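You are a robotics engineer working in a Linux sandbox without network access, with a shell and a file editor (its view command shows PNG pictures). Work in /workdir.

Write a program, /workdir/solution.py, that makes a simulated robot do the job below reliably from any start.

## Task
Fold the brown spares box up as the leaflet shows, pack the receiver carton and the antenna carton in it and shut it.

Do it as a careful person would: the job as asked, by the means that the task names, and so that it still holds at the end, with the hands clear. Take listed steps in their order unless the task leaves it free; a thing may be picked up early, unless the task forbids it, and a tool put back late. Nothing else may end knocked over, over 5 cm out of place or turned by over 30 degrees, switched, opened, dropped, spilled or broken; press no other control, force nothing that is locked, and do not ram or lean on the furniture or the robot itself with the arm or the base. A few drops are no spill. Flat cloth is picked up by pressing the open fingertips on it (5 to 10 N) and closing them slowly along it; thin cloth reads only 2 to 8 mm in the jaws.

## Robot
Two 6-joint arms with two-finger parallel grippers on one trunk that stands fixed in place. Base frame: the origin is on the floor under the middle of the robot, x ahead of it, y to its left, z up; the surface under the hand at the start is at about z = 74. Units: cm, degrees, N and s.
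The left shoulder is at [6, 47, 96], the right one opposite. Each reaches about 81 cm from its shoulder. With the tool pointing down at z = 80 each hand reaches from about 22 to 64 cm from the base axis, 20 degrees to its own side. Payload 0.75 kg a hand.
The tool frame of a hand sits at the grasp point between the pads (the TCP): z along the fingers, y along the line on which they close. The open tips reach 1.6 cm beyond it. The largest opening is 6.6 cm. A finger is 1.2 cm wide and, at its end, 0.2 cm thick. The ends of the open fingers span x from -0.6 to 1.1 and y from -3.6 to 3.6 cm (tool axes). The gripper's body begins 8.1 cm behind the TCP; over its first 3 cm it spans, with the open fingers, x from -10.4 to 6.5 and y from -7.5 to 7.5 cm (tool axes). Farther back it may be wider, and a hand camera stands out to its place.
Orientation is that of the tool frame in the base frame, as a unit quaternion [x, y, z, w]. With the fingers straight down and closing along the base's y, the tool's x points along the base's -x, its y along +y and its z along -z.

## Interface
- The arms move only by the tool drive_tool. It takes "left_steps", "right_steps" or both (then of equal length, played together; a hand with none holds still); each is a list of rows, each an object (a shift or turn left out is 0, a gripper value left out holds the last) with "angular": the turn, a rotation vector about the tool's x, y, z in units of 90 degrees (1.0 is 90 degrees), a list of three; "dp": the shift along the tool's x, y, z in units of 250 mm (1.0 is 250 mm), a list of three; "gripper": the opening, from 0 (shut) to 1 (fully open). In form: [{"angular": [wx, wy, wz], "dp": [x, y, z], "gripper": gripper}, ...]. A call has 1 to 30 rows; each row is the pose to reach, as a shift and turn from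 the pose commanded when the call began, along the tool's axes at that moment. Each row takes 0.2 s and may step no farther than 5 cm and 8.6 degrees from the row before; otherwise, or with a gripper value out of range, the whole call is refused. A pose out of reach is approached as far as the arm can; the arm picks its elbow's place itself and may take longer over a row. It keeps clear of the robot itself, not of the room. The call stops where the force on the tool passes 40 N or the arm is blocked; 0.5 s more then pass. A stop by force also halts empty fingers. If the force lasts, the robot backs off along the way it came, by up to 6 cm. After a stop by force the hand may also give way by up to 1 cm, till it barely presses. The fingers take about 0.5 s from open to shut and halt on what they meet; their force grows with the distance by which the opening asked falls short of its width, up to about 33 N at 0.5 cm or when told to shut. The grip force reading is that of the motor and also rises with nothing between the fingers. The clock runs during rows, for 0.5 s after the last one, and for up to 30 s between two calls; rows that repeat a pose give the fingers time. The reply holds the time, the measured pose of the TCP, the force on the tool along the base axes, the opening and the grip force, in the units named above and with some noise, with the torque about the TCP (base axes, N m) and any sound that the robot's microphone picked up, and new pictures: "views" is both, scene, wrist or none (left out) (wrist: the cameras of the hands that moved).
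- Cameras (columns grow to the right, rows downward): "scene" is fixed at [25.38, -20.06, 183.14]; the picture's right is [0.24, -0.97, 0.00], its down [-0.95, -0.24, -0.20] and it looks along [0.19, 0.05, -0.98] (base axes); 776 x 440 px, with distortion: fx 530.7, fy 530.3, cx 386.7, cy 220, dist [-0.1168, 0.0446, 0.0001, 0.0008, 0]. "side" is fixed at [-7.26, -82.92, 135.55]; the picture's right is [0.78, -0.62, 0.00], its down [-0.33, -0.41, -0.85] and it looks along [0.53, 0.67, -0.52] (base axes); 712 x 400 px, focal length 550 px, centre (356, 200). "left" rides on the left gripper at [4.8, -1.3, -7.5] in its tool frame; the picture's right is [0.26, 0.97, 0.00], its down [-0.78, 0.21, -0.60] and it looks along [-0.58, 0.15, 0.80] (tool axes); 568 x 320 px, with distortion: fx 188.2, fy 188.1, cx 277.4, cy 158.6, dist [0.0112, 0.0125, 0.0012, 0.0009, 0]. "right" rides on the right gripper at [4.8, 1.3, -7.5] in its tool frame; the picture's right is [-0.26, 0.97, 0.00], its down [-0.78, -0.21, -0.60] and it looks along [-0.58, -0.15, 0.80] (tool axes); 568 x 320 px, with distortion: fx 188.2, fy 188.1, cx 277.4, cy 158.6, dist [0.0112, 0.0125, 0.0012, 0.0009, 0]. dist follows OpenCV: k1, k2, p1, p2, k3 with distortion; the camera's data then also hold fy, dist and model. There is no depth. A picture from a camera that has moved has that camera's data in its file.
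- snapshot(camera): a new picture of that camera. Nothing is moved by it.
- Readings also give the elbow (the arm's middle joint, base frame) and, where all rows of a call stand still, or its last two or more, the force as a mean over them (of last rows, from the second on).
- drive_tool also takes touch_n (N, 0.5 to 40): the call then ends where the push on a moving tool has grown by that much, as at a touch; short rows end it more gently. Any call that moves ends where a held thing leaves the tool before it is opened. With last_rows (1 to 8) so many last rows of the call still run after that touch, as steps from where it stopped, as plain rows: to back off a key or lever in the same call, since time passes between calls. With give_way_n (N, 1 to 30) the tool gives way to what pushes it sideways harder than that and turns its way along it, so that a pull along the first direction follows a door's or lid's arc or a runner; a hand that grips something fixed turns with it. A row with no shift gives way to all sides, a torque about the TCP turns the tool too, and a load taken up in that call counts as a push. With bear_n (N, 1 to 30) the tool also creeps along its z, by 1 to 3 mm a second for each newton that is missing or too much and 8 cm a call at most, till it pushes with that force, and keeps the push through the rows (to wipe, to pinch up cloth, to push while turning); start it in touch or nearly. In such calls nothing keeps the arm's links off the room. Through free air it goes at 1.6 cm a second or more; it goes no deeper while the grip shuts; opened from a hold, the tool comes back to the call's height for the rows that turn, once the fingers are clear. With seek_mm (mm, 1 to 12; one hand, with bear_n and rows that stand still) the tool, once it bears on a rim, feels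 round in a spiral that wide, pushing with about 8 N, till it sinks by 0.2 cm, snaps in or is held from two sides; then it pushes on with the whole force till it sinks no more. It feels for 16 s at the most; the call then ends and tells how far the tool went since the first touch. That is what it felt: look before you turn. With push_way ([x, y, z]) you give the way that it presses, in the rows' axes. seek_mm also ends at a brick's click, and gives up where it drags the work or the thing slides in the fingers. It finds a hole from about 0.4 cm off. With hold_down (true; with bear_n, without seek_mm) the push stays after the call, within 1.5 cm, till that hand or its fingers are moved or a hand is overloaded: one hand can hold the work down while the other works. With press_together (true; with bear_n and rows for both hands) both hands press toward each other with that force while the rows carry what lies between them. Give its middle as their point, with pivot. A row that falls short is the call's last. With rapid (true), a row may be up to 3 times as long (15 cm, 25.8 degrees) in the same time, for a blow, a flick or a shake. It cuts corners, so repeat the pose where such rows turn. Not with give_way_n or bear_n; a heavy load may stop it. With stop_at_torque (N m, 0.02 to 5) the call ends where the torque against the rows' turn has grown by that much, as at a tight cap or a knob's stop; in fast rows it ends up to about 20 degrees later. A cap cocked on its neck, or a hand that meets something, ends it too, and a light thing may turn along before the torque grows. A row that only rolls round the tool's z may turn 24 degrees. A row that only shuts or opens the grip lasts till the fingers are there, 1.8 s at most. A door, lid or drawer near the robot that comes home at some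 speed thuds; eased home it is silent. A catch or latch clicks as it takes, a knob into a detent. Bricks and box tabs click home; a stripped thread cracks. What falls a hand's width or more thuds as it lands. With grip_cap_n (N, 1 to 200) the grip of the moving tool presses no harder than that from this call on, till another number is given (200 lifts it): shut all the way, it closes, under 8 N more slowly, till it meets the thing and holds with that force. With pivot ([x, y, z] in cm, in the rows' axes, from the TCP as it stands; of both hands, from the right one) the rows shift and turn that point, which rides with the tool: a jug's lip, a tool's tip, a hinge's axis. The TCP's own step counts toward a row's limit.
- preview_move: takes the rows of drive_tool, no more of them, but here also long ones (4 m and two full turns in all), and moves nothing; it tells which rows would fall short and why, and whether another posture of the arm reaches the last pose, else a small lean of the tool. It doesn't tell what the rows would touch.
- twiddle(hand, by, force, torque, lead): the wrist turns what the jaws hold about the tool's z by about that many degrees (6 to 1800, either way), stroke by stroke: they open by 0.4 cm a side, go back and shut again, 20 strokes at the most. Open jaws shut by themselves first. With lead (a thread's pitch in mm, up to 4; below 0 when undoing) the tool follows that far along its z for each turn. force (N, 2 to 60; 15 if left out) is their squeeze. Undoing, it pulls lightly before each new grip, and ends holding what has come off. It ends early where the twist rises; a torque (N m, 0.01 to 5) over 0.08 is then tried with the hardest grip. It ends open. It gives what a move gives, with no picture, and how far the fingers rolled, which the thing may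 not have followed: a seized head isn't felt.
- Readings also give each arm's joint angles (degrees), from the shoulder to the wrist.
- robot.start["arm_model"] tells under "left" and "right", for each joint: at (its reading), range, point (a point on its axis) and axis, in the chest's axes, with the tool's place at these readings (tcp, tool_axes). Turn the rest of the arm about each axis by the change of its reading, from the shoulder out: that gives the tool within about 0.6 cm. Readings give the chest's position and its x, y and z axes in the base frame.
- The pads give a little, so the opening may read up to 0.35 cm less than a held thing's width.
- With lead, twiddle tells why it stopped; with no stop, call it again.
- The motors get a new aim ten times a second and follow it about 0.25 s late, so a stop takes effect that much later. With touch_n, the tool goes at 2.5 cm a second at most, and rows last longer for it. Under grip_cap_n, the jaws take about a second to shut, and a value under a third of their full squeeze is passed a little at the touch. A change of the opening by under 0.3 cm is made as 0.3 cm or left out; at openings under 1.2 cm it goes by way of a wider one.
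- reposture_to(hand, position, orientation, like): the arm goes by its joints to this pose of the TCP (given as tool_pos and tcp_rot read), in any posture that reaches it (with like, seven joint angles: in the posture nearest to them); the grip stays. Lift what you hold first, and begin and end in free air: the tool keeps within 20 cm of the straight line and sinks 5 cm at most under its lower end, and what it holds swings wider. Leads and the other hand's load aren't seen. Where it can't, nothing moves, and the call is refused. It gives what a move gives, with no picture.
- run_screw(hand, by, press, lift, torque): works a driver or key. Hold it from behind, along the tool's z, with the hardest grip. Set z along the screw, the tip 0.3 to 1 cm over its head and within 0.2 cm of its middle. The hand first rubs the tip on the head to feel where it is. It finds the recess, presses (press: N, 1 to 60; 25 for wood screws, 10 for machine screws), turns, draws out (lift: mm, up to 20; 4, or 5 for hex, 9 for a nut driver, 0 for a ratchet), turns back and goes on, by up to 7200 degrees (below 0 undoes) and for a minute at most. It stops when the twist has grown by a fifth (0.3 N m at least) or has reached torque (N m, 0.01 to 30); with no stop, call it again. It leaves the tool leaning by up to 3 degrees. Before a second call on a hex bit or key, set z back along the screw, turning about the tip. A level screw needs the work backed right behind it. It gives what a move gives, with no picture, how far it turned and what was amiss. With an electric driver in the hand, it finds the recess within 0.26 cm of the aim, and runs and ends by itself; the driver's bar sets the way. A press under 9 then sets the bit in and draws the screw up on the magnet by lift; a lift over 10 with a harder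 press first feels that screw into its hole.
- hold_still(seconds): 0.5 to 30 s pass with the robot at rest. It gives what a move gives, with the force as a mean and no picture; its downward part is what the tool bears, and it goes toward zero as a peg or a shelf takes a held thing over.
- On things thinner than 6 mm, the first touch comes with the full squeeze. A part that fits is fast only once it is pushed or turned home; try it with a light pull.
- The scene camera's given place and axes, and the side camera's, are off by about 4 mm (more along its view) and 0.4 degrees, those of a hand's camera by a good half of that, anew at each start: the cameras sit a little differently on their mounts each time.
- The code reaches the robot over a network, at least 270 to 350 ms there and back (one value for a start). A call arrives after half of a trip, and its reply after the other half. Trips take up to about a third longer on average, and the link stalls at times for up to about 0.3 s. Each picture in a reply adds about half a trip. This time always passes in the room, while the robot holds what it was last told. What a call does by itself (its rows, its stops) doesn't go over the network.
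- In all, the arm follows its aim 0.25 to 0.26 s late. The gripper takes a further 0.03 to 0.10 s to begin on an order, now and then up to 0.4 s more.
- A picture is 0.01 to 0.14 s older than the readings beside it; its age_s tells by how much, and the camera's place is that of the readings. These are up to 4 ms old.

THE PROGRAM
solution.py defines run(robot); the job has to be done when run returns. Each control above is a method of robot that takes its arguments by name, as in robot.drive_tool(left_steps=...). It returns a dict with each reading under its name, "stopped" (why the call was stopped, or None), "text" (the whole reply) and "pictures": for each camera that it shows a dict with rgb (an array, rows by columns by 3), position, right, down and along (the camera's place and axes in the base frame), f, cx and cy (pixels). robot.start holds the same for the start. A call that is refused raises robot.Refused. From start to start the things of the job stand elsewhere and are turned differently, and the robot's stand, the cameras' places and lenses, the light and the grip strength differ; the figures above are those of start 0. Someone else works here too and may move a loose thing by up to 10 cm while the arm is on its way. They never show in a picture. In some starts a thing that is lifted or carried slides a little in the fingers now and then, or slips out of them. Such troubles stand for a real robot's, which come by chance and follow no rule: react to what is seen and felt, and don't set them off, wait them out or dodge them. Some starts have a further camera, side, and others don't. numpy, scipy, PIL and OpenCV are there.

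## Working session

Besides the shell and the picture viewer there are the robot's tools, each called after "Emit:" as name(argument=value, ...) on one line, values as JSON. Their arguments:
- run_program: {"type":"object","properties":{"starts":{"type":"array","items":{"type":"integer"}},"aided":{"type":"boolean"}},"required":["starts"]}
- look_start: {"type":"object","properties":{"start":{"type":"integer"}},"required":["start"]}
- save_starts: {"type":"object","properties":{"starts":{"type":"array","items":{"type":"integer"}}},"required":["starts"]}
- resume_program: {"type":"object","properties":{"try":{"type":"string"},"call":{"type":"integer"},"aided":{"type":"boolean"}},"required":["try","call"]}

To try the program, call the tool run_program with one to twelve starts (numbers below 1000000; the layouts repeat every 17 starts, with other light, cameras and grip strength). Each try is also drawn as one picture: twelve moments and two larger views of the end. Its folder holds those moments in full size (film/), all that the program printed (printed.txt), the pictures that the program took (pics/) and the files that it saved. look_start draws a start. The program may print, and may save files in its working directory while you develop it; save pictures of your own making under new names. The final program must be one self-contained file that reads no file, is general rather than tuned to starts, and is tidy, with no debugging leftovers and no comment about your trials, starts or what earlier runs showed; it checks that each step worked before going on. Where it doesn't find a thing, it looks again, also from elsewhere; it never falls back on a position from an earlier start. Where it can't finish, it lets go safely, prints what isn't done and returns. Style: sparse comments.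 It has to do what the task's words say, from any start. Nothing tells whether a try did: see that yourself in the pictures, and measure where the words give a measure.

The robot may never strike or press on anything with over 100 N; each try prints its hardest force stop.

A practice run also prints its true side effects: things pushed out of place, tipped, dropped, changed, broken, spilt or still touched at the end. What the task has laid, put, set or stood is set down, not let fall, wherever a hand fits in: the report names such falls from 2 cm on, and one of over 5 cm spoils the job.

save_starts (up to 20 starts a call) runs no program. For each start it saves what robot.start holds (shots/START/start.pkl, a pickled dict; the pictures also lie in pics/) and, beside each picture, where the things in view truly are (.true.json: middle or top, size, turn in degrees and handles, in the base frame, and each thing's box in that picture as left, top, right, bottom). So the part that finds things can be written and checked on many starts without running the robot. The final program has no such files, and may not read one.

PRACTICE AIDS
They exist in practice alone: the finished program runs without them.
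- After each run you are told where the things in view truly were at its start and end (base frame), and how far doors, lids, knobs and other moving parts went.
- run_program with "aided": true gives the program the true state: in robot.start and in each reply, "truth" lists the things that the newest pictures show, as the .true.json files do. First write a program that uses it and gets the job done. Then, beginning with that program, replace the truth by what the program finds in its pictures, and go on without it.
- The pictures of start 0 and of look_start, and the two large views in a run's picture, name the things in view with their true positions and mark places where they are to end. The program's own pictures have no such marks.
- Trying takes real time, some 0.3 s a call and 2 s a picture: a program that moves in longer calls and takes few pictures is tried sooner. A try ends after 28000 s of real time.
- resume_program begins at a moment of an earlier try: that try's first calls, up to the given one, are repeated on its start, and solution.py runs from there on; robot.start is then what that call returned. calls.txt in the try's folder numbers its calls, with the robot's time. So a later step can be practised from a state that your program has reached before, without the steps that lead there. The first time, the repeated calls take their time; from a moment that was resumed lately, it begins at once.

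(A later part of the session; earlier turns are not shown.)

```bash
cd /workdir; ls; ls dev runs
```

```text
a.png
b.png
dev
m0.png
m1.png
m2.png
mk.sh
pics
runs
shots
solution.py
start0
tab.py
dev:
aid.py
base.py
bot.py
e1.py
e2.py
e3.py
e4.py
e5.py
e6.py
fl.py
kin.py
lib.py
mont.py
rect.py
st.py
t.py
txt.py
util.py

runs:
002_start0
003_start10
004_start10
005_start10
006_start10
006_start6
007_start10
008_start4
009_start10
010_start10
011_start11
012_start11
013_start11
014_start11
015_start10
```

```bash
cd /workdir; cat dev/base.py dev/kin.py dev/bot.py dev/aid.py
```

```text
import numpy as np, pickle
from scipy.spatial.transform import Rotation as Rot, Slerp
np.set_printoptions(precision=2, suppress=True, linewidth=170)
SH = {'left': np.array([6., 47, 96]), 'right': np.array([6., -47, 96])}
def unit(v):
    v = np.asarray(v, float); return v / np.linalg.norm(v)
def rz(a): return Rot.from_euler('z', a, degrees=True).as_matrix()
def rot(ax, a): return Rot.from_rotvec(unit(ax) * np.radians(a)).as_matrix()
def frame(z, y):
    z = unit(z); y = unit(np.asarray(y, float) - np.dot(y, z) * z)
    return np.column_stack([np.cross(y, z), y, z])
DOWN = frame([0, 0, -1], [0, 1, 0])
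def rvec(R): return np.degrees(Rot.from_matrix(R).as_rotvec())
LIM = np.array([[-175, 175], [-104, 70], [2, 178], [-175, 175], [-105, 126], [-175, 175.]])
L1, L2, L3, BEND = 30.594, 30.0, 20.0, 11.31
def rx(a): return rot([1, 0, 0], a)
def ry(a): return rot([0, 1, 0], a)
SGN = {'left': -1, 'right': 1}
FLANGE = np.array([[0, 0, 1.], [0, 1, 0], [-1, 0, 0]])
def fk(h, q, links=False):
    s = SGN[h]; W = rz(s * q[0])
    elbow = SH[h] + W @ ry(q[1] + BEND) @ [0, 0, L1]
    F = W @ ry(q[1] + q[2] - 90); wrist = elbow + F[:, 0] * L2
    R = F @ rx(s * q[3]) @ ry(q[4]) @ rx(s * q[5]) @ FLANGE
    return (elbow, wrist) if links else (wrist + R[:, 2] * L3, R)
def ik(h, p, R):
    s = SGN[h]; d = p - R[:, 2] * L3 - SH[h]; n = np.linalg.norm(d)
    az = np.degrees(np.arctan2(d[1], d[0])); n = min(n, L1 + L2 - 1e-6)
    a = np.degrees(np.arccos((L1 ** 2 + n * n - L2 ** 2) / (2 * L1 * n)))
    b = np.degrees(np.arccos((n * n - L1 ** 2 - L2 ** 2) / (2 * L1 * L2)))
    q1 = np.degrees(np.arctan2(np.hypot(d[0], d[1]), d[2])) - a - BEND; q2 = b + BEND
    M = (rz(az) @ ry(q1 + q2 - 90)).T @ R @ FLANGE.T
    q4 = np.degrees(np.arccos(np.clip(M[0, 0], -1, 1)))
    q3 = np.degrees(np.arctan2(M[1, 0], -M[2, 0])); q5 = np.degrees(np.arctan2(M[0, 1], M[0, 2]))
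    return np.array([s * az, q1, q2, s * q3, q4, s * q5])
def jac(h, q):
    p, R = fk(h, q); J = np.zeros((6, 6))
    for j in range(6):
        d = np.zeros(6); d[j] = 0.01
        p2, R2 = fk(h, q + d)
        J[:3, j] = (p2 - p) / 100 / np.radians(0.01); J[3:, j] = rvec(R2 @ R.T) / 0.01
    return J
PLAY = np.array([.2, .52, .46, .25, .12, .2])
STIFF = np.array([73, 250, 220, 75, 95, 16.])
class Bot:
    def __init__(s, robot):
        s.robot = robot; s.last = robot.start; s.log = []
        s.cmd = {h: s.pose(h) for h in SH}
        s.aim = {h: s.pose(h) + (np.zeros(3),) for h in SH}
        s.side = {h: np.zeros(6) for h in SH}
        s.keep('start', {}, robot.start)
    def keep(s, name, args, r):
        d = {k: v for k, v in r.items() if k != 'pictures'}
        d['cams'] = {c: {k: v for k, v in p.items() if k != 'rgb'} for c, p in (r.get('pictures') or {}).items()}
        s.log.append((name, args, d, dict(s.cmd), dict(s.aim)))
    def save(s): pickle.dump(s.log, open('log.pkl', 'wb'))
    def pose(s, h):
        return np.array(s.last[h + '_tool_pos'], float), Rot.from_quat(s.last[h + '_tcp_rot']).as_matrix()
    def call(s, name, **kw):
        r = getattr(s.robot, name)(**kw)
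        if 'left_tool_pos' in r or 'right_tool_pos' in r: s.last = {**s.last, **r}
        s.keep(name, kw, r)
        return r
    def sync(s, h, p, R):
        s.cmd[h] = (np.array(p, float), R); s.aim[h] = s.cmd[h] + (np.zeros(3),); q = ik(h, *s.cmd[h])
        return s.call('reposture_to', hand=h, position=list(map(float, p)), orientation=Rot.from_matrix(R).as_quat().tolist(), like=np.insert(q, 2, 0).tolist())
    def dense(s, h, way, v, w, df):
        p0, R0, F0 = s.aim[h]; out = []
        for p, R, *more in way:
            o = more[0] if more else {}
            p = np.asarray(p, float); rv = rvec(R0.T @ R); F = np.asarray(o.get('F', (0, 0, 0)), float)
            n = o.get('n') or max(1, int(np.ceil(max(np.linalg.norm(p - p0) / o.get('v', v), np.linalg.norm(rv) / w, np.linalg.norm(F - F0) / df))))
            for i in range(1, n + 1):
                out.append((p0 + (p - p0) * i / n, R0 @ Rot.from_rotvec(np.radians(rv) * i / n).as_matrix(), F0 + (F - F0) * i / n, o.get('g')))
            p0, R0, F0 = p, R, F
        return out
    def order(s, h, p, R, F):
        p0, R0, F0 = s.aim[h]; q0 = ik(h, p0, R0); q = ik(h, p, R); J = jac(h, q)[:3]
        dq = q - q0; dt = J.T @ (F - F0)
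        s.side[h] = np.clip(s.side[h] + dq / 0.15 + np.degrees(dt / STIFF) / 0.3 * (np.abs(dq) < 0.1), -1, 1)
        s.aim[h] = (p, R, F)
        return fk(h, q + PLAY * s.side[h] + np.degrees(J.T @ F / STIFF))
    def go(s, v=3.0, w=7.0, df=4.0, hold=0, left=None, right=None, free=False, **kw):
        P = {h: s.dense(h, way, v, w, df) for h, way in (('left', left), ('right', right)) if way}
        n = max(len(x) for x in P.values()) + hold
        for h in P: P[h] += [P[h][-1]] * (n - len(P[h]))
        views = kw.pop('views', None)
        for k in range(0, n, 24):
            args = dict(kw)
            if views and k + 24 >= n: args['views'] = views
            for h in P:
                p0, R0 = s.cmd[h]; rows = []
                for p, R, F, g in P[h][k:k + 24]:
                    p, R = s.order(h, p, R, F)
                    row = {'dp': (R0.T @ (p - p0) / 25).tolist(), 'angular': (rvec(R0.T @ R) / 90).tolist()}
                    if g is not None: row['gripper'] = float(g)
                    rows.append(row)
                args[h + '_steps'] = rows; s.cmd[h] = (p, R)
            r = s.call('drive_tool', **args)
            odd = [l for l in r['text'].split('\n') if 'reach' in l or 'sound' in l or 'heard' in l]
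            if odd: print('  NOTE', odd)
            if r['stopped']:
                print('  STOP', r['stopped'][:80])
                for h in P: s.cmd[h] = s.pose(h); s.aim[h] = s.cmd[h] + (np.zeros(3),)
                return r
        for h in P:
            if free is True or free == h:
                s.cmd[h] = fk(h, ik(h, *s.cmd[h]) + 0.8 * (ik(h, *s.pose(h)) - ik(h, *s.aim[h][:2])))
        return r
    def press(s, h, p, R, F, **o):
        up = np.array([0, 0, 1.])
        s.go(**{h: [(p + 2.5 * up, R, o)]}, hold=2, free=True)
        s.go(**{h: [(p + 1.2 * up, R)]}, v=.5, hold=2, free=True)
        s.go(**{h: [(p - 0.3 * up, R)]}, v=.5, hold=2)
        p, R = s.pose(h)
        s.aim[h] = (p, R, -3 * up)
        s.go(**{h: [(p, R, {'F': -F * up})]}, hold=2)
    def show(s, h, tag=''):
        p, R = s.pose(h); pc, Rc, F = s.aim[h]
        print(f"[{len(s.log)-1}] {tag} {h[0]} err={p-pc} rot={np.round(rvec(R@Rc.T),1)} F={np.array(s.last.get(h+'_mean force', s.last[h+'_wrist_force']))}")
    def snap(s, c): return s.call('snapshot', camera=c)
SHORT = {'right side': 'RS', 'left side': 'LS', 'right front ear': 'RFE', 'right back ear': 'RBE', 'left front ear': 'LFE', 'left back ear': 'LBE',
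         'front wall': 'FW', 'wall top': 'WT', 'inner wall': 'IW', 'back wall': 'BW', 'lid': 'LID', 'right lid wing': 'RW', 'left lid wing': 'LW'}
class Truth:
    def __init__(s, B): s.B = B; s.T = {}; s.take(B.robot.start)
    def take(s, r):
        s.new = {t['name']: t for t in r.get('truth', [])}; s.T.update(s.new)
        b = s.T.get('brown spares box')
        if b: s.c = np.array([b['centre'][0], b['centre'][1], 74.0]); s.R = rz(b['yaw'])
    def look(s, tag='', cam='scene'):
        s.take(s.B.snap(cam)); b = s.T['brown spares box']
        print(f'[{len(s.B.log)-1}]', tag, b['centre'], b['yaw'], b['tilt'], ' '.join(f"{SHORT.get(n[17:], n[17:])}={t['now']}" for n, t in s.new.items() if 'now' in t and abs(t['now']) > 0.5))
    def W(s, *p): return s.c + s.R @ np.array(p, float)
    def tool(s, p, z, y, off=(0.4, 0, 1.6)):
        R = s.R @ frame(z, y); return s.W(*p) - R @ np.array(off), R
def sd(a): return np.sin(np.radians(a))
def cd(a): return np.cos(np.radians(a))
```

```bash
cd /workdir; cat dev/st.py dev/e6.py; cat dev/e4.py; cat mk.sh dev/fl.py dev/mont.py
```

```text
def sd(a): return np.sin(np.radians(a))
def cd(a): return np.cos(np.radians(a))
def td(a): return np.tan(np.radians(a))
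X, Y, Z = np.eye(3)
OPEN = 6.6
class Stopped(Exception): pass
def lean(ax, ay, jaw): return frame([-td(ax), -td(ay), -1], [jaw[0], jaw[1], 0])
class Hand:
    def __init__(s, B, T, h): s.B, s.T, s.h = B, T, h
    @property
    def w(s): return s.B.last[s.h + '_grip_width']
    def tip(s, k=0):
        p, R = s.B.pose(s.h); return s.T.R.T @ (p + R @ [0.4, k * s.w / 2, 1.6] - s.T.c)
    def at(s, P, R, k=0, w=None, grip=None, F=(0, 0, 0), **o):
        if grip is not None: o['g'] = grip / OPEN
        if w is None: w = s.w if grip is None else grip
        R = s.T.R @ R
        return s.T.W(*P) - R @ [0.4, k * w / 2, 1.6], R, {**o, 'F': s.T.R @ np.array(F, float)}
    def go(s, *way, **kw):
        r = s.B.go(**{s.h: list(way)}, **kw)
        if r['stopped']: raise Stopped(r['stopped'])
        return r
    def travel(s, p, R, o={}, z=88):
        p0, R0, _ = s.B.aim[s.h]; up = lambda p: np.append(p[:2], max(p[2], z))
        qa, qb = ik(s.h, up(p0), R0), ik(s.h, up(p), R)
        n = int(max(np.linalg.norm(up(p) - up(p0)) / 6, np.abs(qb - qa).max() / 10)) + 1
        way = [(up(p0), R0)] + [fk(s.h, qa + (qb - qa) * i / n) for i in range(1, n + 1)]
        way = [(np.append(a[:2], max(a[2], z)), b) for a, b in way]
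        way[-1] += (o,)
        s.go(*way, (p, R), hold=2, free=True)
    def land(s, P, R, k=0, force=2):
        s.go(s.at(np.add(P, 1.2 * Z), R, k), v=1, hold=2, free=True)
        s.go(s.at(np.add(P, -0.3 * Z), R, k), v=.5, hold=1)
        p, Rm = s.B.pose(s.h); s.B.aim[s.h] = (p, Rm, -3 * Z)
        s.go(s.at(s.tip(k), R, k, F=-force * Z), hold=1)
    def lift(s, dz=2):
        p, R = s.B.pose(s.h); s.go((p, R), (p + dz * Z, s.B.aim[s.h][1]), v=1)
class Job:
    def __init__(s, robot):
        s.B = Bot(robot); s.T = Truth(s.B); s.L, s.R = (Hand(s.B, s.T, h) for h in ('left', 'right'))
    def park(s, H):
        H.travel(np.array([32, 30 if H is s.L else -34, 98.]), DOWN)
    def hold(s, H, P, R, w=1.5, force=15):
        H.travel(*H.at(np.add(P, 8 * Z), R, grip=w)); H.land(P, R, force=force)
    def drag(s, goal, yaw):
        H, T = s.R, s.T
        R = lean(0, 0, (1, 0)); s.hold(H, (0, 3, 0.3), R, OPEN, 8)
        P = H.tip(); T.c = np.array([*goal, 74.]); T.R = rz(yaw)
        H.go(H.at(P, R, F=-8 * Z), v=1, w=2, hold=2); H.lift()
    def pinch(s, H, edge, out, jaw, span, top=42):
        out = np.array([*out, 0.]); k = np.sign(np.dot(out[:2], jaw)); axis = np.cross(out, Z)
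        ori = lambda f: rot(axis, f) @ lean(0, 0, jaw)
        w = span + 0.4; P = np.array([*edge, 0]) + 0.8 * out
        H.travel(*H.at(P + 7 * Z, ori(-7), k, grip=w)); H.land(P, ori(-7), k)
        H.go(H.at(H.tip(k) - 1.2 * out, ori(-7), k, F=-2 * out - 2 * Z, n=4), hold=1)
        P = H.tip(k); tq = []
        for f in np.arange(-6, 8, 0.75):
            H.go(H.at(P, ori(f), k, F=-12 * Z), hold=1)
            tq.append(-axis @ s.T.R.T @ s.B.last[H.h + '_ft_torque'])
            if tq[-1] > np.median(tq) + 0.45: break
        P = H.tip(-k); N = -15 * Z
        H.go(H.at(P, ori(f), -k, w - 0.15, grip=0, F=N), hold=3, grip_cap_n=11)
        s.T.look(f'squeeze {f} {H.tip(-k)} {H.w}', H.h)
        for a in np.linspace(0, top, 5)[1:]:
            P[2] = H.tip(-k)[2]; H.go(H.at(P, ori(f + a), -k, F=N), w=3)
        s.T.look(f' rolled {H.tip(-k)} {H.w}', H.h)
        P = H.tip(-k)
        H.go(H.at(P, ori(f + a), -k, grip=OPEN, F=-8 * Z, n=3), hold=1, grip_cap_n=200)
        H.go(H.at(P + 3 * Z - out, ori(f + a - 10), -k), H.at(P + 7 * Z, ori(0), -k), v=1.5)
    def side(s, u):
        H = s.R; jaw = (-1, 0); k = -u; R = lean(0, 15, jaw); y = 3.5
        def way(a):
            r = 5.7 if a < 90 else 4.4; drop = 1.3 * (a < 90)
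            return (u * (8.15 + r * cd(a) + .15 * sd(a)), y, 0.15 + r * sd(a) - .15 * cd(a) - drop)
        H.travel(*H.at((u * 14.6, y, 7), R, k, grip=4))
        H.go(H.at((u * 14.6, y, 0.6), R, k), v=1.5, hold=2, free=True)
        H.go(H.at(way(17), R, k, F=-3 * u * X), v=.5, hold=1)
        H.go(*[H.at(way(a), R, k, F=-3 * u * X) for a in (30, 45, 60)], v=.6, hold=1); s.T.look(f'carry {H.tip(k)}', H.h)
        for a in (90, 120, 132, 132): H.go(H.at(way(a - 10), R, k), H.at(way(a), R, k), v=1, hold=1, free=True) if a < 130 else H.go(H.at(way(a), R, k), hold=2, free=True)
        s.T.look(f'over {H.tip(k)}', H.h)
        H.go(*[H.at(way(a), R, k) for a in (120, 105, 90)], H.at((u * 10.7, y, 4.8), R, k), H.at((u * 10.7, y, 8), R, k), v=1.5)
        s.T.look('rest', H.h)
    def ear(s, H, u, v, jaw):
        R = lean(-15 * u, 18 * v, jaw); side = 77
        def way(a, off=0.5, t=2.6):
            e = 4.3 * cd(a) + off * sd(a); n = 4.3 * sd(a) - off * cd(a)
            return np.array([u * (8.15 + t * cd(side) - n * sd(side)), v * (8.35 + e), 0.15 + t * sd(side) + n * cd(side)])
        P = way(0, 3.7); P[2] = 2.6
        H.travel(*H.at(P + 6 * Z, R, grip=0)); H.go(H.at(P, R), v=1.5, hold=1, free=True)
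        H.go(*[H.at(way(a), R) for a in range(0, 91, 15)], v=1, hold=1, free=True)
        H.go(*[H.at(way(a), R) for a in (105, 120, 135)], v=1, hold=1, free=True)
        H.go(H.at(way(145), R), hold=3, free=True); s.T.look(f'ear {H.tip()} {way(145)}', H.h)
        H.go(*[H.at(way(a), R) for a in (130, 115, 100, 85, 70)], H.at(way(70) + 6 * Z, R), v=1.5)
def run(robot):
    J = Job(robot); L, R, T = J.L, J.R, J.T
    try:
        J.park(L); J.drag((39, -3), 180); J.park(R); T.look('dragged')
        J.pinch(R, (-13.85, 4), (-1, 0), (1, 0), 5.7); T.look('', 'right')
        J.pinch(R, (13.85, 4), (1, 0), (1, 0), 5.7); J.park(R); T.look()
        J.hold(L, (0, -6, 0.3), lean(0, -30, (1, 0)), force=18)
        J.side(-1); J.side(1)
        L.lift(); J.hold(L, (0, -12, 0.3), lean(0, -30, (-1, 0)))
        J.ear(R, 1, 1, (-1, 0)); J.ear(R, -1, 1, (-1, 0)); L.lift(); J.park(L); T.look()
        J.hold(R, (0, 2, 0.3), lean(0, 25, (-1, 0)))
        J.ear(L, 1, -1, (1, 0)); J.ear(L, -1, -1, (1, 0)); T.look()
    finally:
        J.B.save()
def sd(a): return np.sin(np.radians(a))
def cd(a): return np.cos(np.radians(a))
def run(robot):
    B = Bot(robot); T = Truth(B); h = 'right'
    wd = lambda: B.last[h + '_grip_width']
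    def tip(k):
        p, R = B.pose(h); return T.R.T @ (p + R @ [0.4, k * wd() / 2, 1.6] - T.c)
    def go(*way, **kw):
        r = B.go(**{h: list(way)}, **kw)
        if r['stopped']: raise RuntimeError('stop')
    def span(u):
        ori = lambda f: T.R @ frame([u * sd(f), 0, -cd(f)], [1, 0, 0])
        at = lambda P, f, k, w=None, **o: (T.W(*P) - ori(f) @ [0.4, k * (w or wd()) / 2, 1.6], ori(f), o)
        go(at((u * 14.7, 4, 10), -7, u, 6.1, g=6.1 / 6.6), free=True, hold=2)
        B.press(h, *at((u * 14.7, 4, 0), -7, u)[:2], 2)
        P = tip(u) - [1.3 * u, 0, 0]
        go(at(P, -7, u, F=T.R @ [-3 * u, 0, -2], n=4), hold=1)
        P = tip(u); N = (0, 0, -12); tq = []
        for f in np.arange(-6, 8, 0.75):
            go(at(P, f, u, F=N), hold=1)
            tq.append(u * (T.R.T @ B.last[h + '_ft_torque'])[1])
            if tq[-1] > np.median(tq) + 0.45: break
        T.look(f'{f} {np.array(tq)} {P} {tip(u)} {tip(-u)}', h)
        N = (0, 0, -18)
        go(at(tip(-u), f, -u, F=N), hold=1)
        for S, top in ((15, 45), (15, 45), (20, 30)):
            P = tip(-u)
            go(at(P, f, -u, 5.95, F=N, g=5.5 / 6.6), grip_cap_n=S)
            for i in range(12):
                if B.last[h + '_grasp_force'] > 0.6 * S or wd() < 0.5: break
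                w = max(wd() - 0.7, 0); go(at(P, f, -u, w + 0.2, F=N, g=w / 6.6))
            go(at(P, f, -u, F=N, g=0), hold=1)
            T.look(f'squeeze {tip(-u)} w={wd()} F={B.last[h + "_wrist_force"]} {B.last[h + "_grasp_force"]}', h)
            for a in np.arange(7.5, top + 1, 7.5):
                P[2] = tip(-u)[2]
                go(at(P, f + a, -u, F=N), w=3)
                if a % 15 == 0: T.look(f' roll {a} {tip(-u)} w={wd()} F={B.last[h + "_wrist_force"]}', h)
            for b in (10, 20):
                P[2] = tip(-u)[2]; go(at(P, f + a - b, -u, F=(0, 0, -8)), w=3)
            T.look(f' back {tip(-u)} w={wd()}', h)
            P = tip(-u) + [-0.2 * u, 0, 0.8]
            go(at(P, f + a - 20, -u, 6.6, g=1, n=4), hold=1)
            f = 3; P = np.array([7.7 * u, 4, 1.5])
            go(at(P, f, -u), w=4, hold=2, free=True); T.look(f' let go {tip(-u)}', h)
            go(at(P - [0, 0, 1.5], f, -u), v=.5, hold=1)
            go(at(tip(-u), f, -u, F=N), hold=1)
        go(at(P, 0, -u), at(P + [0, 0, 10], 0, -u)); T.look('up', h)
    try:
        B.go(left=[([30, 30, 100], DOWN)], right=[([30, -10, 95], DOWN)], free=True, hold=2)
        span(1)
        span(-1)
        B.call('hold_still', seconds=30); T.look('later')
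    finally:
        B.save()
#!/bin/sh
cd /workdir/dev; cat base.py kin.py bot.py aid.py > lib.py; cat lib.py "$@" > ../solution.py
import sys,glob; sys.path.insert(0,'/workdir/dev')
from lib import *
L=pickle.load(open(sorted(glob.glob('/workdir/runs/%s*/log.pkl'%sys.argv[1]))[0],'rb'))
h=sys.argv[2]; a,b=int(sys.argv[3]),int(sys.argv[4])
for i,(n,ar,r,cmd,aim) in enumerate(L):
    if not a<=i<=b or h+'_tool_pos' not in r or n=='snapshot': continue
    p=np.array(r[h+'_tool_pos']);R=Rot.from_quat(r[h+'_tcp_rot']).as_matrix()
    print(i,'p',p,'cmd-p',cmd[h][0]-p,'dq',np.round(ik(h,*cmd[h])-ik(h,p,R),1),'F',np.array(r[h+'_wrist_force']),'ask',np.round(aim[h][2]),'w',r[h+'_grip_width'],r[h+'_grasp_force'],(r['stopped'] or '')[:200])
import sys
from PIL import Image, ImageDraw
def mont(files,out,cols=2,scale=1.0,crop=None):
    ims=[]
    for f in files:
        im=Image.open(f).convert('RGB')
        if crop: im=im.crop(crop)
        im=im.resize((int(im.width*scale),int(im.height*scale)),Image.LANCZOS)
        ImageDraw.Draw(im).text((3,3),f.split('/')[-1],fill=(255,0,255)); ims.append(im)
    w=max(i.width for i in ims);h=max(i.height for i in ims);rows=(len(ims)+cols-1)//cols
    M=Image.new('RGB',(w*cols,h*rows))
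    for j,im in enumerate(ims): M.paste(im,((j%cols)*w,(j//cols)*h))
    M.save(out)
if __name__=='__main__':
    a=sys.argv[1:]; cols=int(a[0]); sc=float(a[1]); crop=None
    if ',' in a[2]: crop=tuple(map(int,a.pop(2).split(',')))
    mont(a[2:],'/workdir/a.png',cols,sc,crop)
```

```bash
cd /workdir; cat runs/015_start10/printed.txt | head -50; python3 dev/fl.py 015 right 1 50; ls runs/015_start10 runs/015_start10/pics runs/015_start10/film
```

```text
[9] dragged [39.1, -3.0, 74.1] 166.0 0 
[36] squeeze 7.5 [-8.41  4.35  0.37] 3.23 [39.8, -3.0, 74.1] 166.0 0 
[41]  rolled [-9.27  5.28  0.15] 0.0 [40.8, -2.7, 74.5] 167.0 2 BW=1.0 RS=2.5
[44]  [44.2, -4.7, 87.0] 159.0 55 BW=-2.6 FW=0.7 RS=1.2 LID=-1.1
[68] squeeze 6.0 [7.44 3.1  0.1 ] 5.26 [25.8, 2.9, 79.0] 163.0 36 LS=36.2 BW=11.6 LFE=1.1 FW=0.9 LW=3.9 LID=5.5 RS=0.9
  NOTE ["right hand out of reach, approached as far as the arm can: row 5 (row 5: the arm would meet the robot's body; short by 1.5 cm and 1.0 degrees)"]
[73]  rolled [-1.29  3.93  1.06] 0.7 [19.1, 4.9, 85.3] 165.0 67 LS=26.9 BW=13.1 LFE=0.7 LW=1.0 LID=0.9 RS=0.7
[77]  [21.2, 3.5, 80.5] 178.0 38 LFE=0.6 LID=-1.1 LW=1.0 RS=0.7 LS=25.5
  NOTE ["left hand out of reach, approached as far as the arm can: row 21 (row 21: the arm would meet the robot's body; short by 0.8 cm and 0.0 degrees)"]
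  NOTE ["left hand out of reach, approached as far as the arm can: row 7 (row 7: the arm would meet the robot's body; short by 1.1 cm and 0.0 degrees)"]
  STOP stopped in row 8 (left hand): the force on the tool passed its limit at 43 N (th
Traceback (most recent call last):
  File "solution.py", line 237, in run
    J.hold(L, (0, -6, 0.3), lean(0, -30, (1, 0)), force=18)
    ~~~~~~^^^^^^^^^^^^^^^^^^^^^^^^^^^^^^^^^^^^^^^^^^^^^^^^^
  File "solution.py", line 181, in hold
    H.travel(*H.at(np.add(P, 8 * Z), R, grip=w)); H.land(P, R, force=force)
                                                  ~~~~~~^^^^^^^^^^^^^^^^^^^
  File "solution.py", line 169, in land
    s.go(s.at(np.add(P, 1.2 * Z), R, k), v=1, hold=2, free=True)
    ~~~~^^^^^^^^^^^^^^^^^^^^^^^^^^^^^^^^^^^^^^^^^^^^^^^^^^^^^^^^
  File "solution.py", line 158, in go
    if r['stopped']: raise Stopped(r['stopped'])
                     ^^^^^^^^^^^^^^^^^^^^^^^^^^^
<run_path>.Stopped: stopped in row 8 (left hand): the force on the tool passed its limit at 43 N (the readings are from after the stop); the commanded pose is now the measured one
1 p [34.97 -3.26 98.47] cmd-p [-0.01  0.02  0.  ] dq [ 0.   0.  -0.1  0.   0.   0. ] F [ 0.8  1.  -0.1] ask [0. 0. 0.] w 6.59 0.1 
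2 p [39.73 -0.65 83.94] cmd-p [ 0.1  -0.42 -0.8 ] dq [-0.3  0.5  0.5 -0.2 -0.2 -0.3] F [0.9 1.4 3.3] ask [0. 0. 0.] w 6.59 0.0 
3 p [39.84 -0.71 77.11] cmd-p [-0.07 -0.44 -0.76] dq [-0.1  0.5  0.6 -0.2 -0.2 -0.2] F [-0.4  0.8  2.9] ask [0. 0. 0.] w 6.59 0.1 
4 p [39.85 -0.7  76.24] cmd-p [-0.09 -0.45 -1.37] dq [-0.1  1.1  0.7 -0.2 -0.9  0. ] F [-2.5 -3.9 10.6] ask [0. 0. 0.] w 6.59 0.0 
5 p [39.84 -0.7  76.23] cmd-p [-0.43 -1.02 -2.06] dq [-0.2  1.7  0.7 -0.2  0.2  0.2] F [-1.8 -1.4 11.5] ask [ 0.  0. -8.] w 6.58 0.0 
6 p [38.48 -5.08 76.17] cmd-p [ 0.3  -1.22 -0.81] dq [-0.9  0.5  0.8 -0.6  0.3 -0.1] F [5.1 9.6 4.7] ask [ 0.  0. -8.] w 6.58 0.1 
7 p [38.46 -5.31 77.6 ] cmd-p [0.17 0.6  1.27] dq [ 0.4 -1.  -0.7 -0.4  0.4  0.9] F [ 0.9  0.2 -4.8] ask [0. 0. 0.] w 6.59 0.0 
8 p [ 31.91 -34.05  97.92] cmd-p [-0.01 -0.21  0.11] dq [ 0.1 -0.  -0.2 -0.6  0.6  1. ] F [4.6 3.6 1.5] ask [0. 0. 0.] w 6.59 0.2 
10 p [49.52 -9.57 81.69] cmd-p [-0.18  0.24  0.52] dq [ 0.4 -1.1  1.2 -0.2 -0.6 -0.6] F [ 9.2  6.6 -1. ] ask [0. 0. 0.] w 6.1 0.0 
11 p [49.49 -9.58 81.58] cmd-p [-0.15  0.25  0.63] dq [ 0.4 -1.   0.8 -0.2 -0.3 -0.6] F [ 9.3  7.9 -1.1] ask [0. 0. 0.] w 6.1 0.0 
12 p [49.97 -9.26 78.02] cmd-p [-0.71 -0.1  -1.6 ] dq [ 0.3  0.9  1.4  0.2 -0.9 -0.5] F [ 0.7 -0.2  2.2] ask [0. 0. 0.] w 6.1 0.1 
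13 p [49.76 -9.33 76.07] cmd-p [-0.51 -0.02 -1.12] dq [ 0.3  0.9  0.4  0.  -0.4  0.2] F [-7.  -5.7  6.5] ask [0. 0. 0.] w 6.1 0.1 
14 p [49.77 -9.32 76.09] cmd-p [-0.24  0.02 -0.66] dq [ 0.2  0.5  0.2 -0.2 -0.4  0.6] F [-12.3 -10.    4.4] ask [ 0.  0. -2.] w 6.06 0.1 
15 p [49.05 -9.28 76.08] cmd-p [-1.37  0.91 -0.11] dq [ 1.4 -0.4  1.2  0.6  0.   0.6] F [14.3  7.7 -0.1] ask [-2.  0. -2.] w 6.14 1.2 
16 p [49.06 -9.3  75.96] cmd-p [-0.87 -1.1  -2.62] dq [-0.2  1.9  1.6 -0.1 -0.4  0.4] F [ 3.9  4.6 15.6] ask [  0.   0. -12.] w 6.05 0.2 
17 p [49.03 -9.31 75.94] cmd-p [-0.69 -0.65 -1.63] dq [ 0.1  0.6  2.2 -0.4 -1.   0.6] F [ 4.4  3.5 10.6] ask [  0.   0. -12.] w 6.05 0.0 
18 p [49.03 -9.32 75.97] cmd-p [-0.82 -0.53 -1.69] dq [ 0.2  1.   1.4 -0.4 -0.3  0.7] F [7.6 7.8 9.8] ask [  0.   0. -12.] w 6.1 0.0 
19 p [49.03 -9.34 76.02] cmd-p [-0.88 -0.51 -1.78] dq [ 0.3  1.1  1.5 -0.2 -0.5  0.6] F [ 7.7  5.7 10.9] ask [  0.   0. -12.] w 6.11 0.3 
20 p [49.02 -9.34 76.03] cmd-p [-0.91 -0.51 -1.83] dq [ 0.4  1.   1.8 -0.6 -0.7  0.7] F [ 6.7  5.5 10.5] ask [  0.   0. -12.] w 6.11 0.4 
21 p [48.99 -9.34 76.06] cmd-p [-0.91 -0.51 -1.9 ] dq [ 0.4  1.1  1.7 -0.5 -0.8  0.8] F [ 7.3  6.2 12.2] ask [  0.   0. -12.] w 6.1 0.0 
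22 p [48.96 -9.32 76.07] cmd-p [-0.91 -0.53 -1.94] dq [ 0.3  0.9  2.2 -0.4 -1.3  0.7] F [ 5.8  3.3 13.2] ask [  0.   0. -12.] w 6.11 0.2 
23 p [48.91 -9.33 76.11] cmd-p [-0.89 -0.52 -2.02] dq [ 0.2  1.5  1.1 -0.1 -0.4  0.7] F [ 6.4  4.6 13.6] ask [  0.   0. -12.] w 6.1 0.2 
24 p [48.92 -9.36 76.14] cmd-p [-0.93 -0.49 -2.09] dq [ 0.4  1.5  1.3 -0.4 -0.6  0.9] F [ 5.1  4.4 14.5] ask [  0.   0. -12.] w 6.11 0.6 
25 p [48.89 -9.35 76.16] cmd-p [-0.93 -0.5  -2.15] dq [ 0.3  1.4  1.5 -0.3 -0.9  1. ] F [ 5.3  3.6 15. ] ask [  0.   0. -12.] w 6.11 0.1 
26 p [48.88 -9.36 76.19] cmd-p [-0.95 -0.49 -2.23] dq [ 0.4  1.6  1.3 -0.4 -0.7  1.2] F [ 4.7  3.8 14.9] ask [  0.   0. -12.] w 6.11 0.7 
27 p [48.82 -9.32 76.2 ] cmd-p [-0.92 -0.53 -2.28] dq [ 0.3  1.5  1.7 -0.2 -1.2  1.1] F [ 3.7  3.5 15.9] ask [  0.   0. -12.] w 6.11 0.9 
28 p [48.8  -9.35 76.23] cmd-p [-0.92 -0.5  -2.35] dq [ 0.3  2.   0.7 -0.3 -0.3  0.9] F [ 2.4  1.7 16.7] ask [  0.   0. -12.] w 6.11 0.4 
29 p [48.76 -9.34 76.27] cmd-p [-0.91 -0.51 -2.43] dq [ 0.3  1.9  1.1 -0.1 -0.8  0.9] F [ 1.7  2.  16.9] ask [  0.   0. -12.] w 6.11 0.3 
30 p [48.75 -9.35 76.28] cmd-p [-0.93 -0.5  -2.48] dq [ 0.4  1.8  1.4 -0.3 -1.2  1.2] F [ 2.4  1.6 17.6] ask [  0.   0. -12.] w 6.11 0.7 
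31 p [48.72 -9.36 76.32] cmd-p [-0.92 -0.49 -2.56] dq [ 0.3  2.2  0.7 -0.1 -0.6  1. ] F [-3.1 -2.3 19.2] ask [  0.   0. -12.] w 6.13 0.9 
32 p [48.71 -9.36 76.33] cmd-p [-0.94 -0.49 -2.62] dq [ 0.4  2.2  0.9 -0.3 -0.9  1.3] F [ 1.1  1.9 19. ] ask [  0.   0. -12.] w 6.11 0.7 
33 p [48.68 -9.36 76.36] cmd-p [-0.93 -0.49 -2.69] dq [ 0.3  2.3  0.9  0.  -0.9  1. ] F [-0.1  0.  20.3] ask [  0.   0. -12.] w 6.11 0.8 
34 p [48.66 -9.36 76.38] cmd-p [-0.93 -0.49 -2.75] dq [ 0.3  2.2  1.2 -0.  -1.4  1.1] F [ 0.6  0.  20.3] ask [  0.   0. -12.] w 6.11 0.5 
35 p [47.68 -9.16 76.14] cmd-p [-0.28 -1.17 -1.94] dq [-0.6  1.6  0.7 -0.2 -0.1  0.4] F [-4.1 -1.6 11.7] ask [  0.   0. -15.] w 3.23 0.3 
37 p [46.94 -9.3  75.59] cmd-p [-0.5  -0.6  -1.37] dq [-0.1  1.2  0.4  0.3  0.2  0.3] F [2.8 3.6 9.3] ask [  0.   0. -15.] w 0.0 8.9 
38 p [46.64 -9.61 75.28] cmd-p [-1.91  0.09 -1.88] dq [1.4 1.4 0.9 1.3 0.3 0.2] F [5.9 4.2 8.2] ask [  0.   0. -15.] w 0.0 9.1 
39 p [46.43 -9.87 74.92] cmd-p [-2.12  0.   -2.8 ] dq [ 1.5  2.4  0.7  1.8 -0.5  0.3] F [ 0.8 -3.  16.9] ask [  0.   0. -15.] w 0.0 8.6 
40 p [46.45 -9.66 75.2 ] cmd-p [-2.27 -0.12 -3.47] dq [ 2.   3.4  0.5  0.6 -0.1  1.3] F [-1.5 -9.3 28.3] ask [  0.   0. -15.] w 0.0 9.1 
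42 p [48.1  -9.98 77.22] cmd-p [ 0.02 -0.87 -0.59] dq [-0.6  0.2  0.4  1.2  0.2 -1.3] F [2.7 6.7 1.6] ask [ 0.  0. -8.] w 6.51 0.0 
43 p [ 50.95 -10.78  82.82] cmd-p [-0.07  0.01 -0.35] dq [ 0.   0.7 -0.6  0.1  0.5 -0. ] F [-11.8  -8.7  -0.4] ask [0. 0. 0.] w 6.58 0.1 
45 p [31.84 -4.1  82.86] cmd-p [-0.21  0.03 -0.56] dq [ 0.1  1.  -0.7  0.4  0.7  0.5] F [-0.2 -2.   1.2] ask [0. 0. 0.] w 6.06 0.1 
46 p [31.79 -3.51 77.91] cmd-p [-0.22 -0.62 -1.4 ] dq [-0.1  1.3  0.7  0.  -0.5 -0.1] F [-0.6 -1.8  9.1] ask [0. 0. 0.] w 6.08 0.4 
47 p [31.74 -3.42 76.43] cmd-p [-0.15 -0.72 -1.4 ] dq [-0.1  1.3  0.5 -0.3 -0.3  0.3] F [-3.7 -5.2 16.4] ask [0. 0. 0.] w 6.06 0.0 
48 p [31.79 -3.38 76.46] cmd-p [-0.2  -0.04 -0.55] dq [ 0.2  0.6 -0.   0.  -0.2  0.3] F [-5.4 -8.3  9.5] ask [ 0.  0. -2.] w 6.06 0.0 
49 p [33.24 -3.72 76.56] cmd-p [ 0.5  -0.69 -0.59] dq [-0.8  0.6  0.2 -0.4 -0.  -0. ] F [-5.2 -5.2  8.6] ask [ 2. -1. -2.] w 6.1 0.4 
50 p [33.26 -3.67 76.37] cmd-p [-0.41 -0.92 -1.73] dq [-0.1  1.7  0.6 -0.1  0.  -0.1] F [-3.1 -2.9 18.9] ask [  0.   0. -12.] w 6.03 0.1 
runs/015_start10:
calls.txt
film
film.png
log.pkl
pics
printed.txt
solution.py

runs/015_start10/film:
00_0s.png
01_13s.png
02_30s.png
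03_41s.png
04_52s.png
05_62s.png
06_78s.png
07_91s.png
08_101s.png
09_114s.png
10_131s.png
11_139s.png

runs/015_start10/pics:
000_left.json
000_left.png
000_right.json
000_right.png
000_scene.json
000_scene.png
000_side.json
000_side.png
012_scene.json
012_scene.png
046_right.json
046_right.png
053_right.json
053_right.png
057_right.json
057_right.png
086_right.json
086_right.png
093_right.json
093_right.png
098_scene.json
098_scene.png
```

View /workdir/start0/pics/000_scene.png

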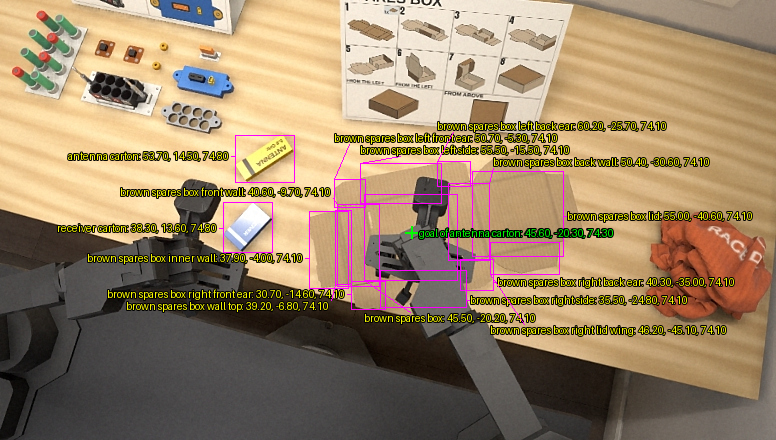

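```bash
cd /workdir; python3 dev/mont.py 3 0.9 runs/015_start10/pics/046_right.png runs/015_start10/pics/053_right.png runs/015_start10/pics/057_right.png runs/015_start10/pics/012_scene.png runs/015_start10/film/02_30s.png runs/015_start10/film/03_41s.png; python3 -c "
from PIL import Image; print(Image.open('/workdir/runs/015_start10/film/02_30s.png').size)"
```

```text
(640, 400)
```

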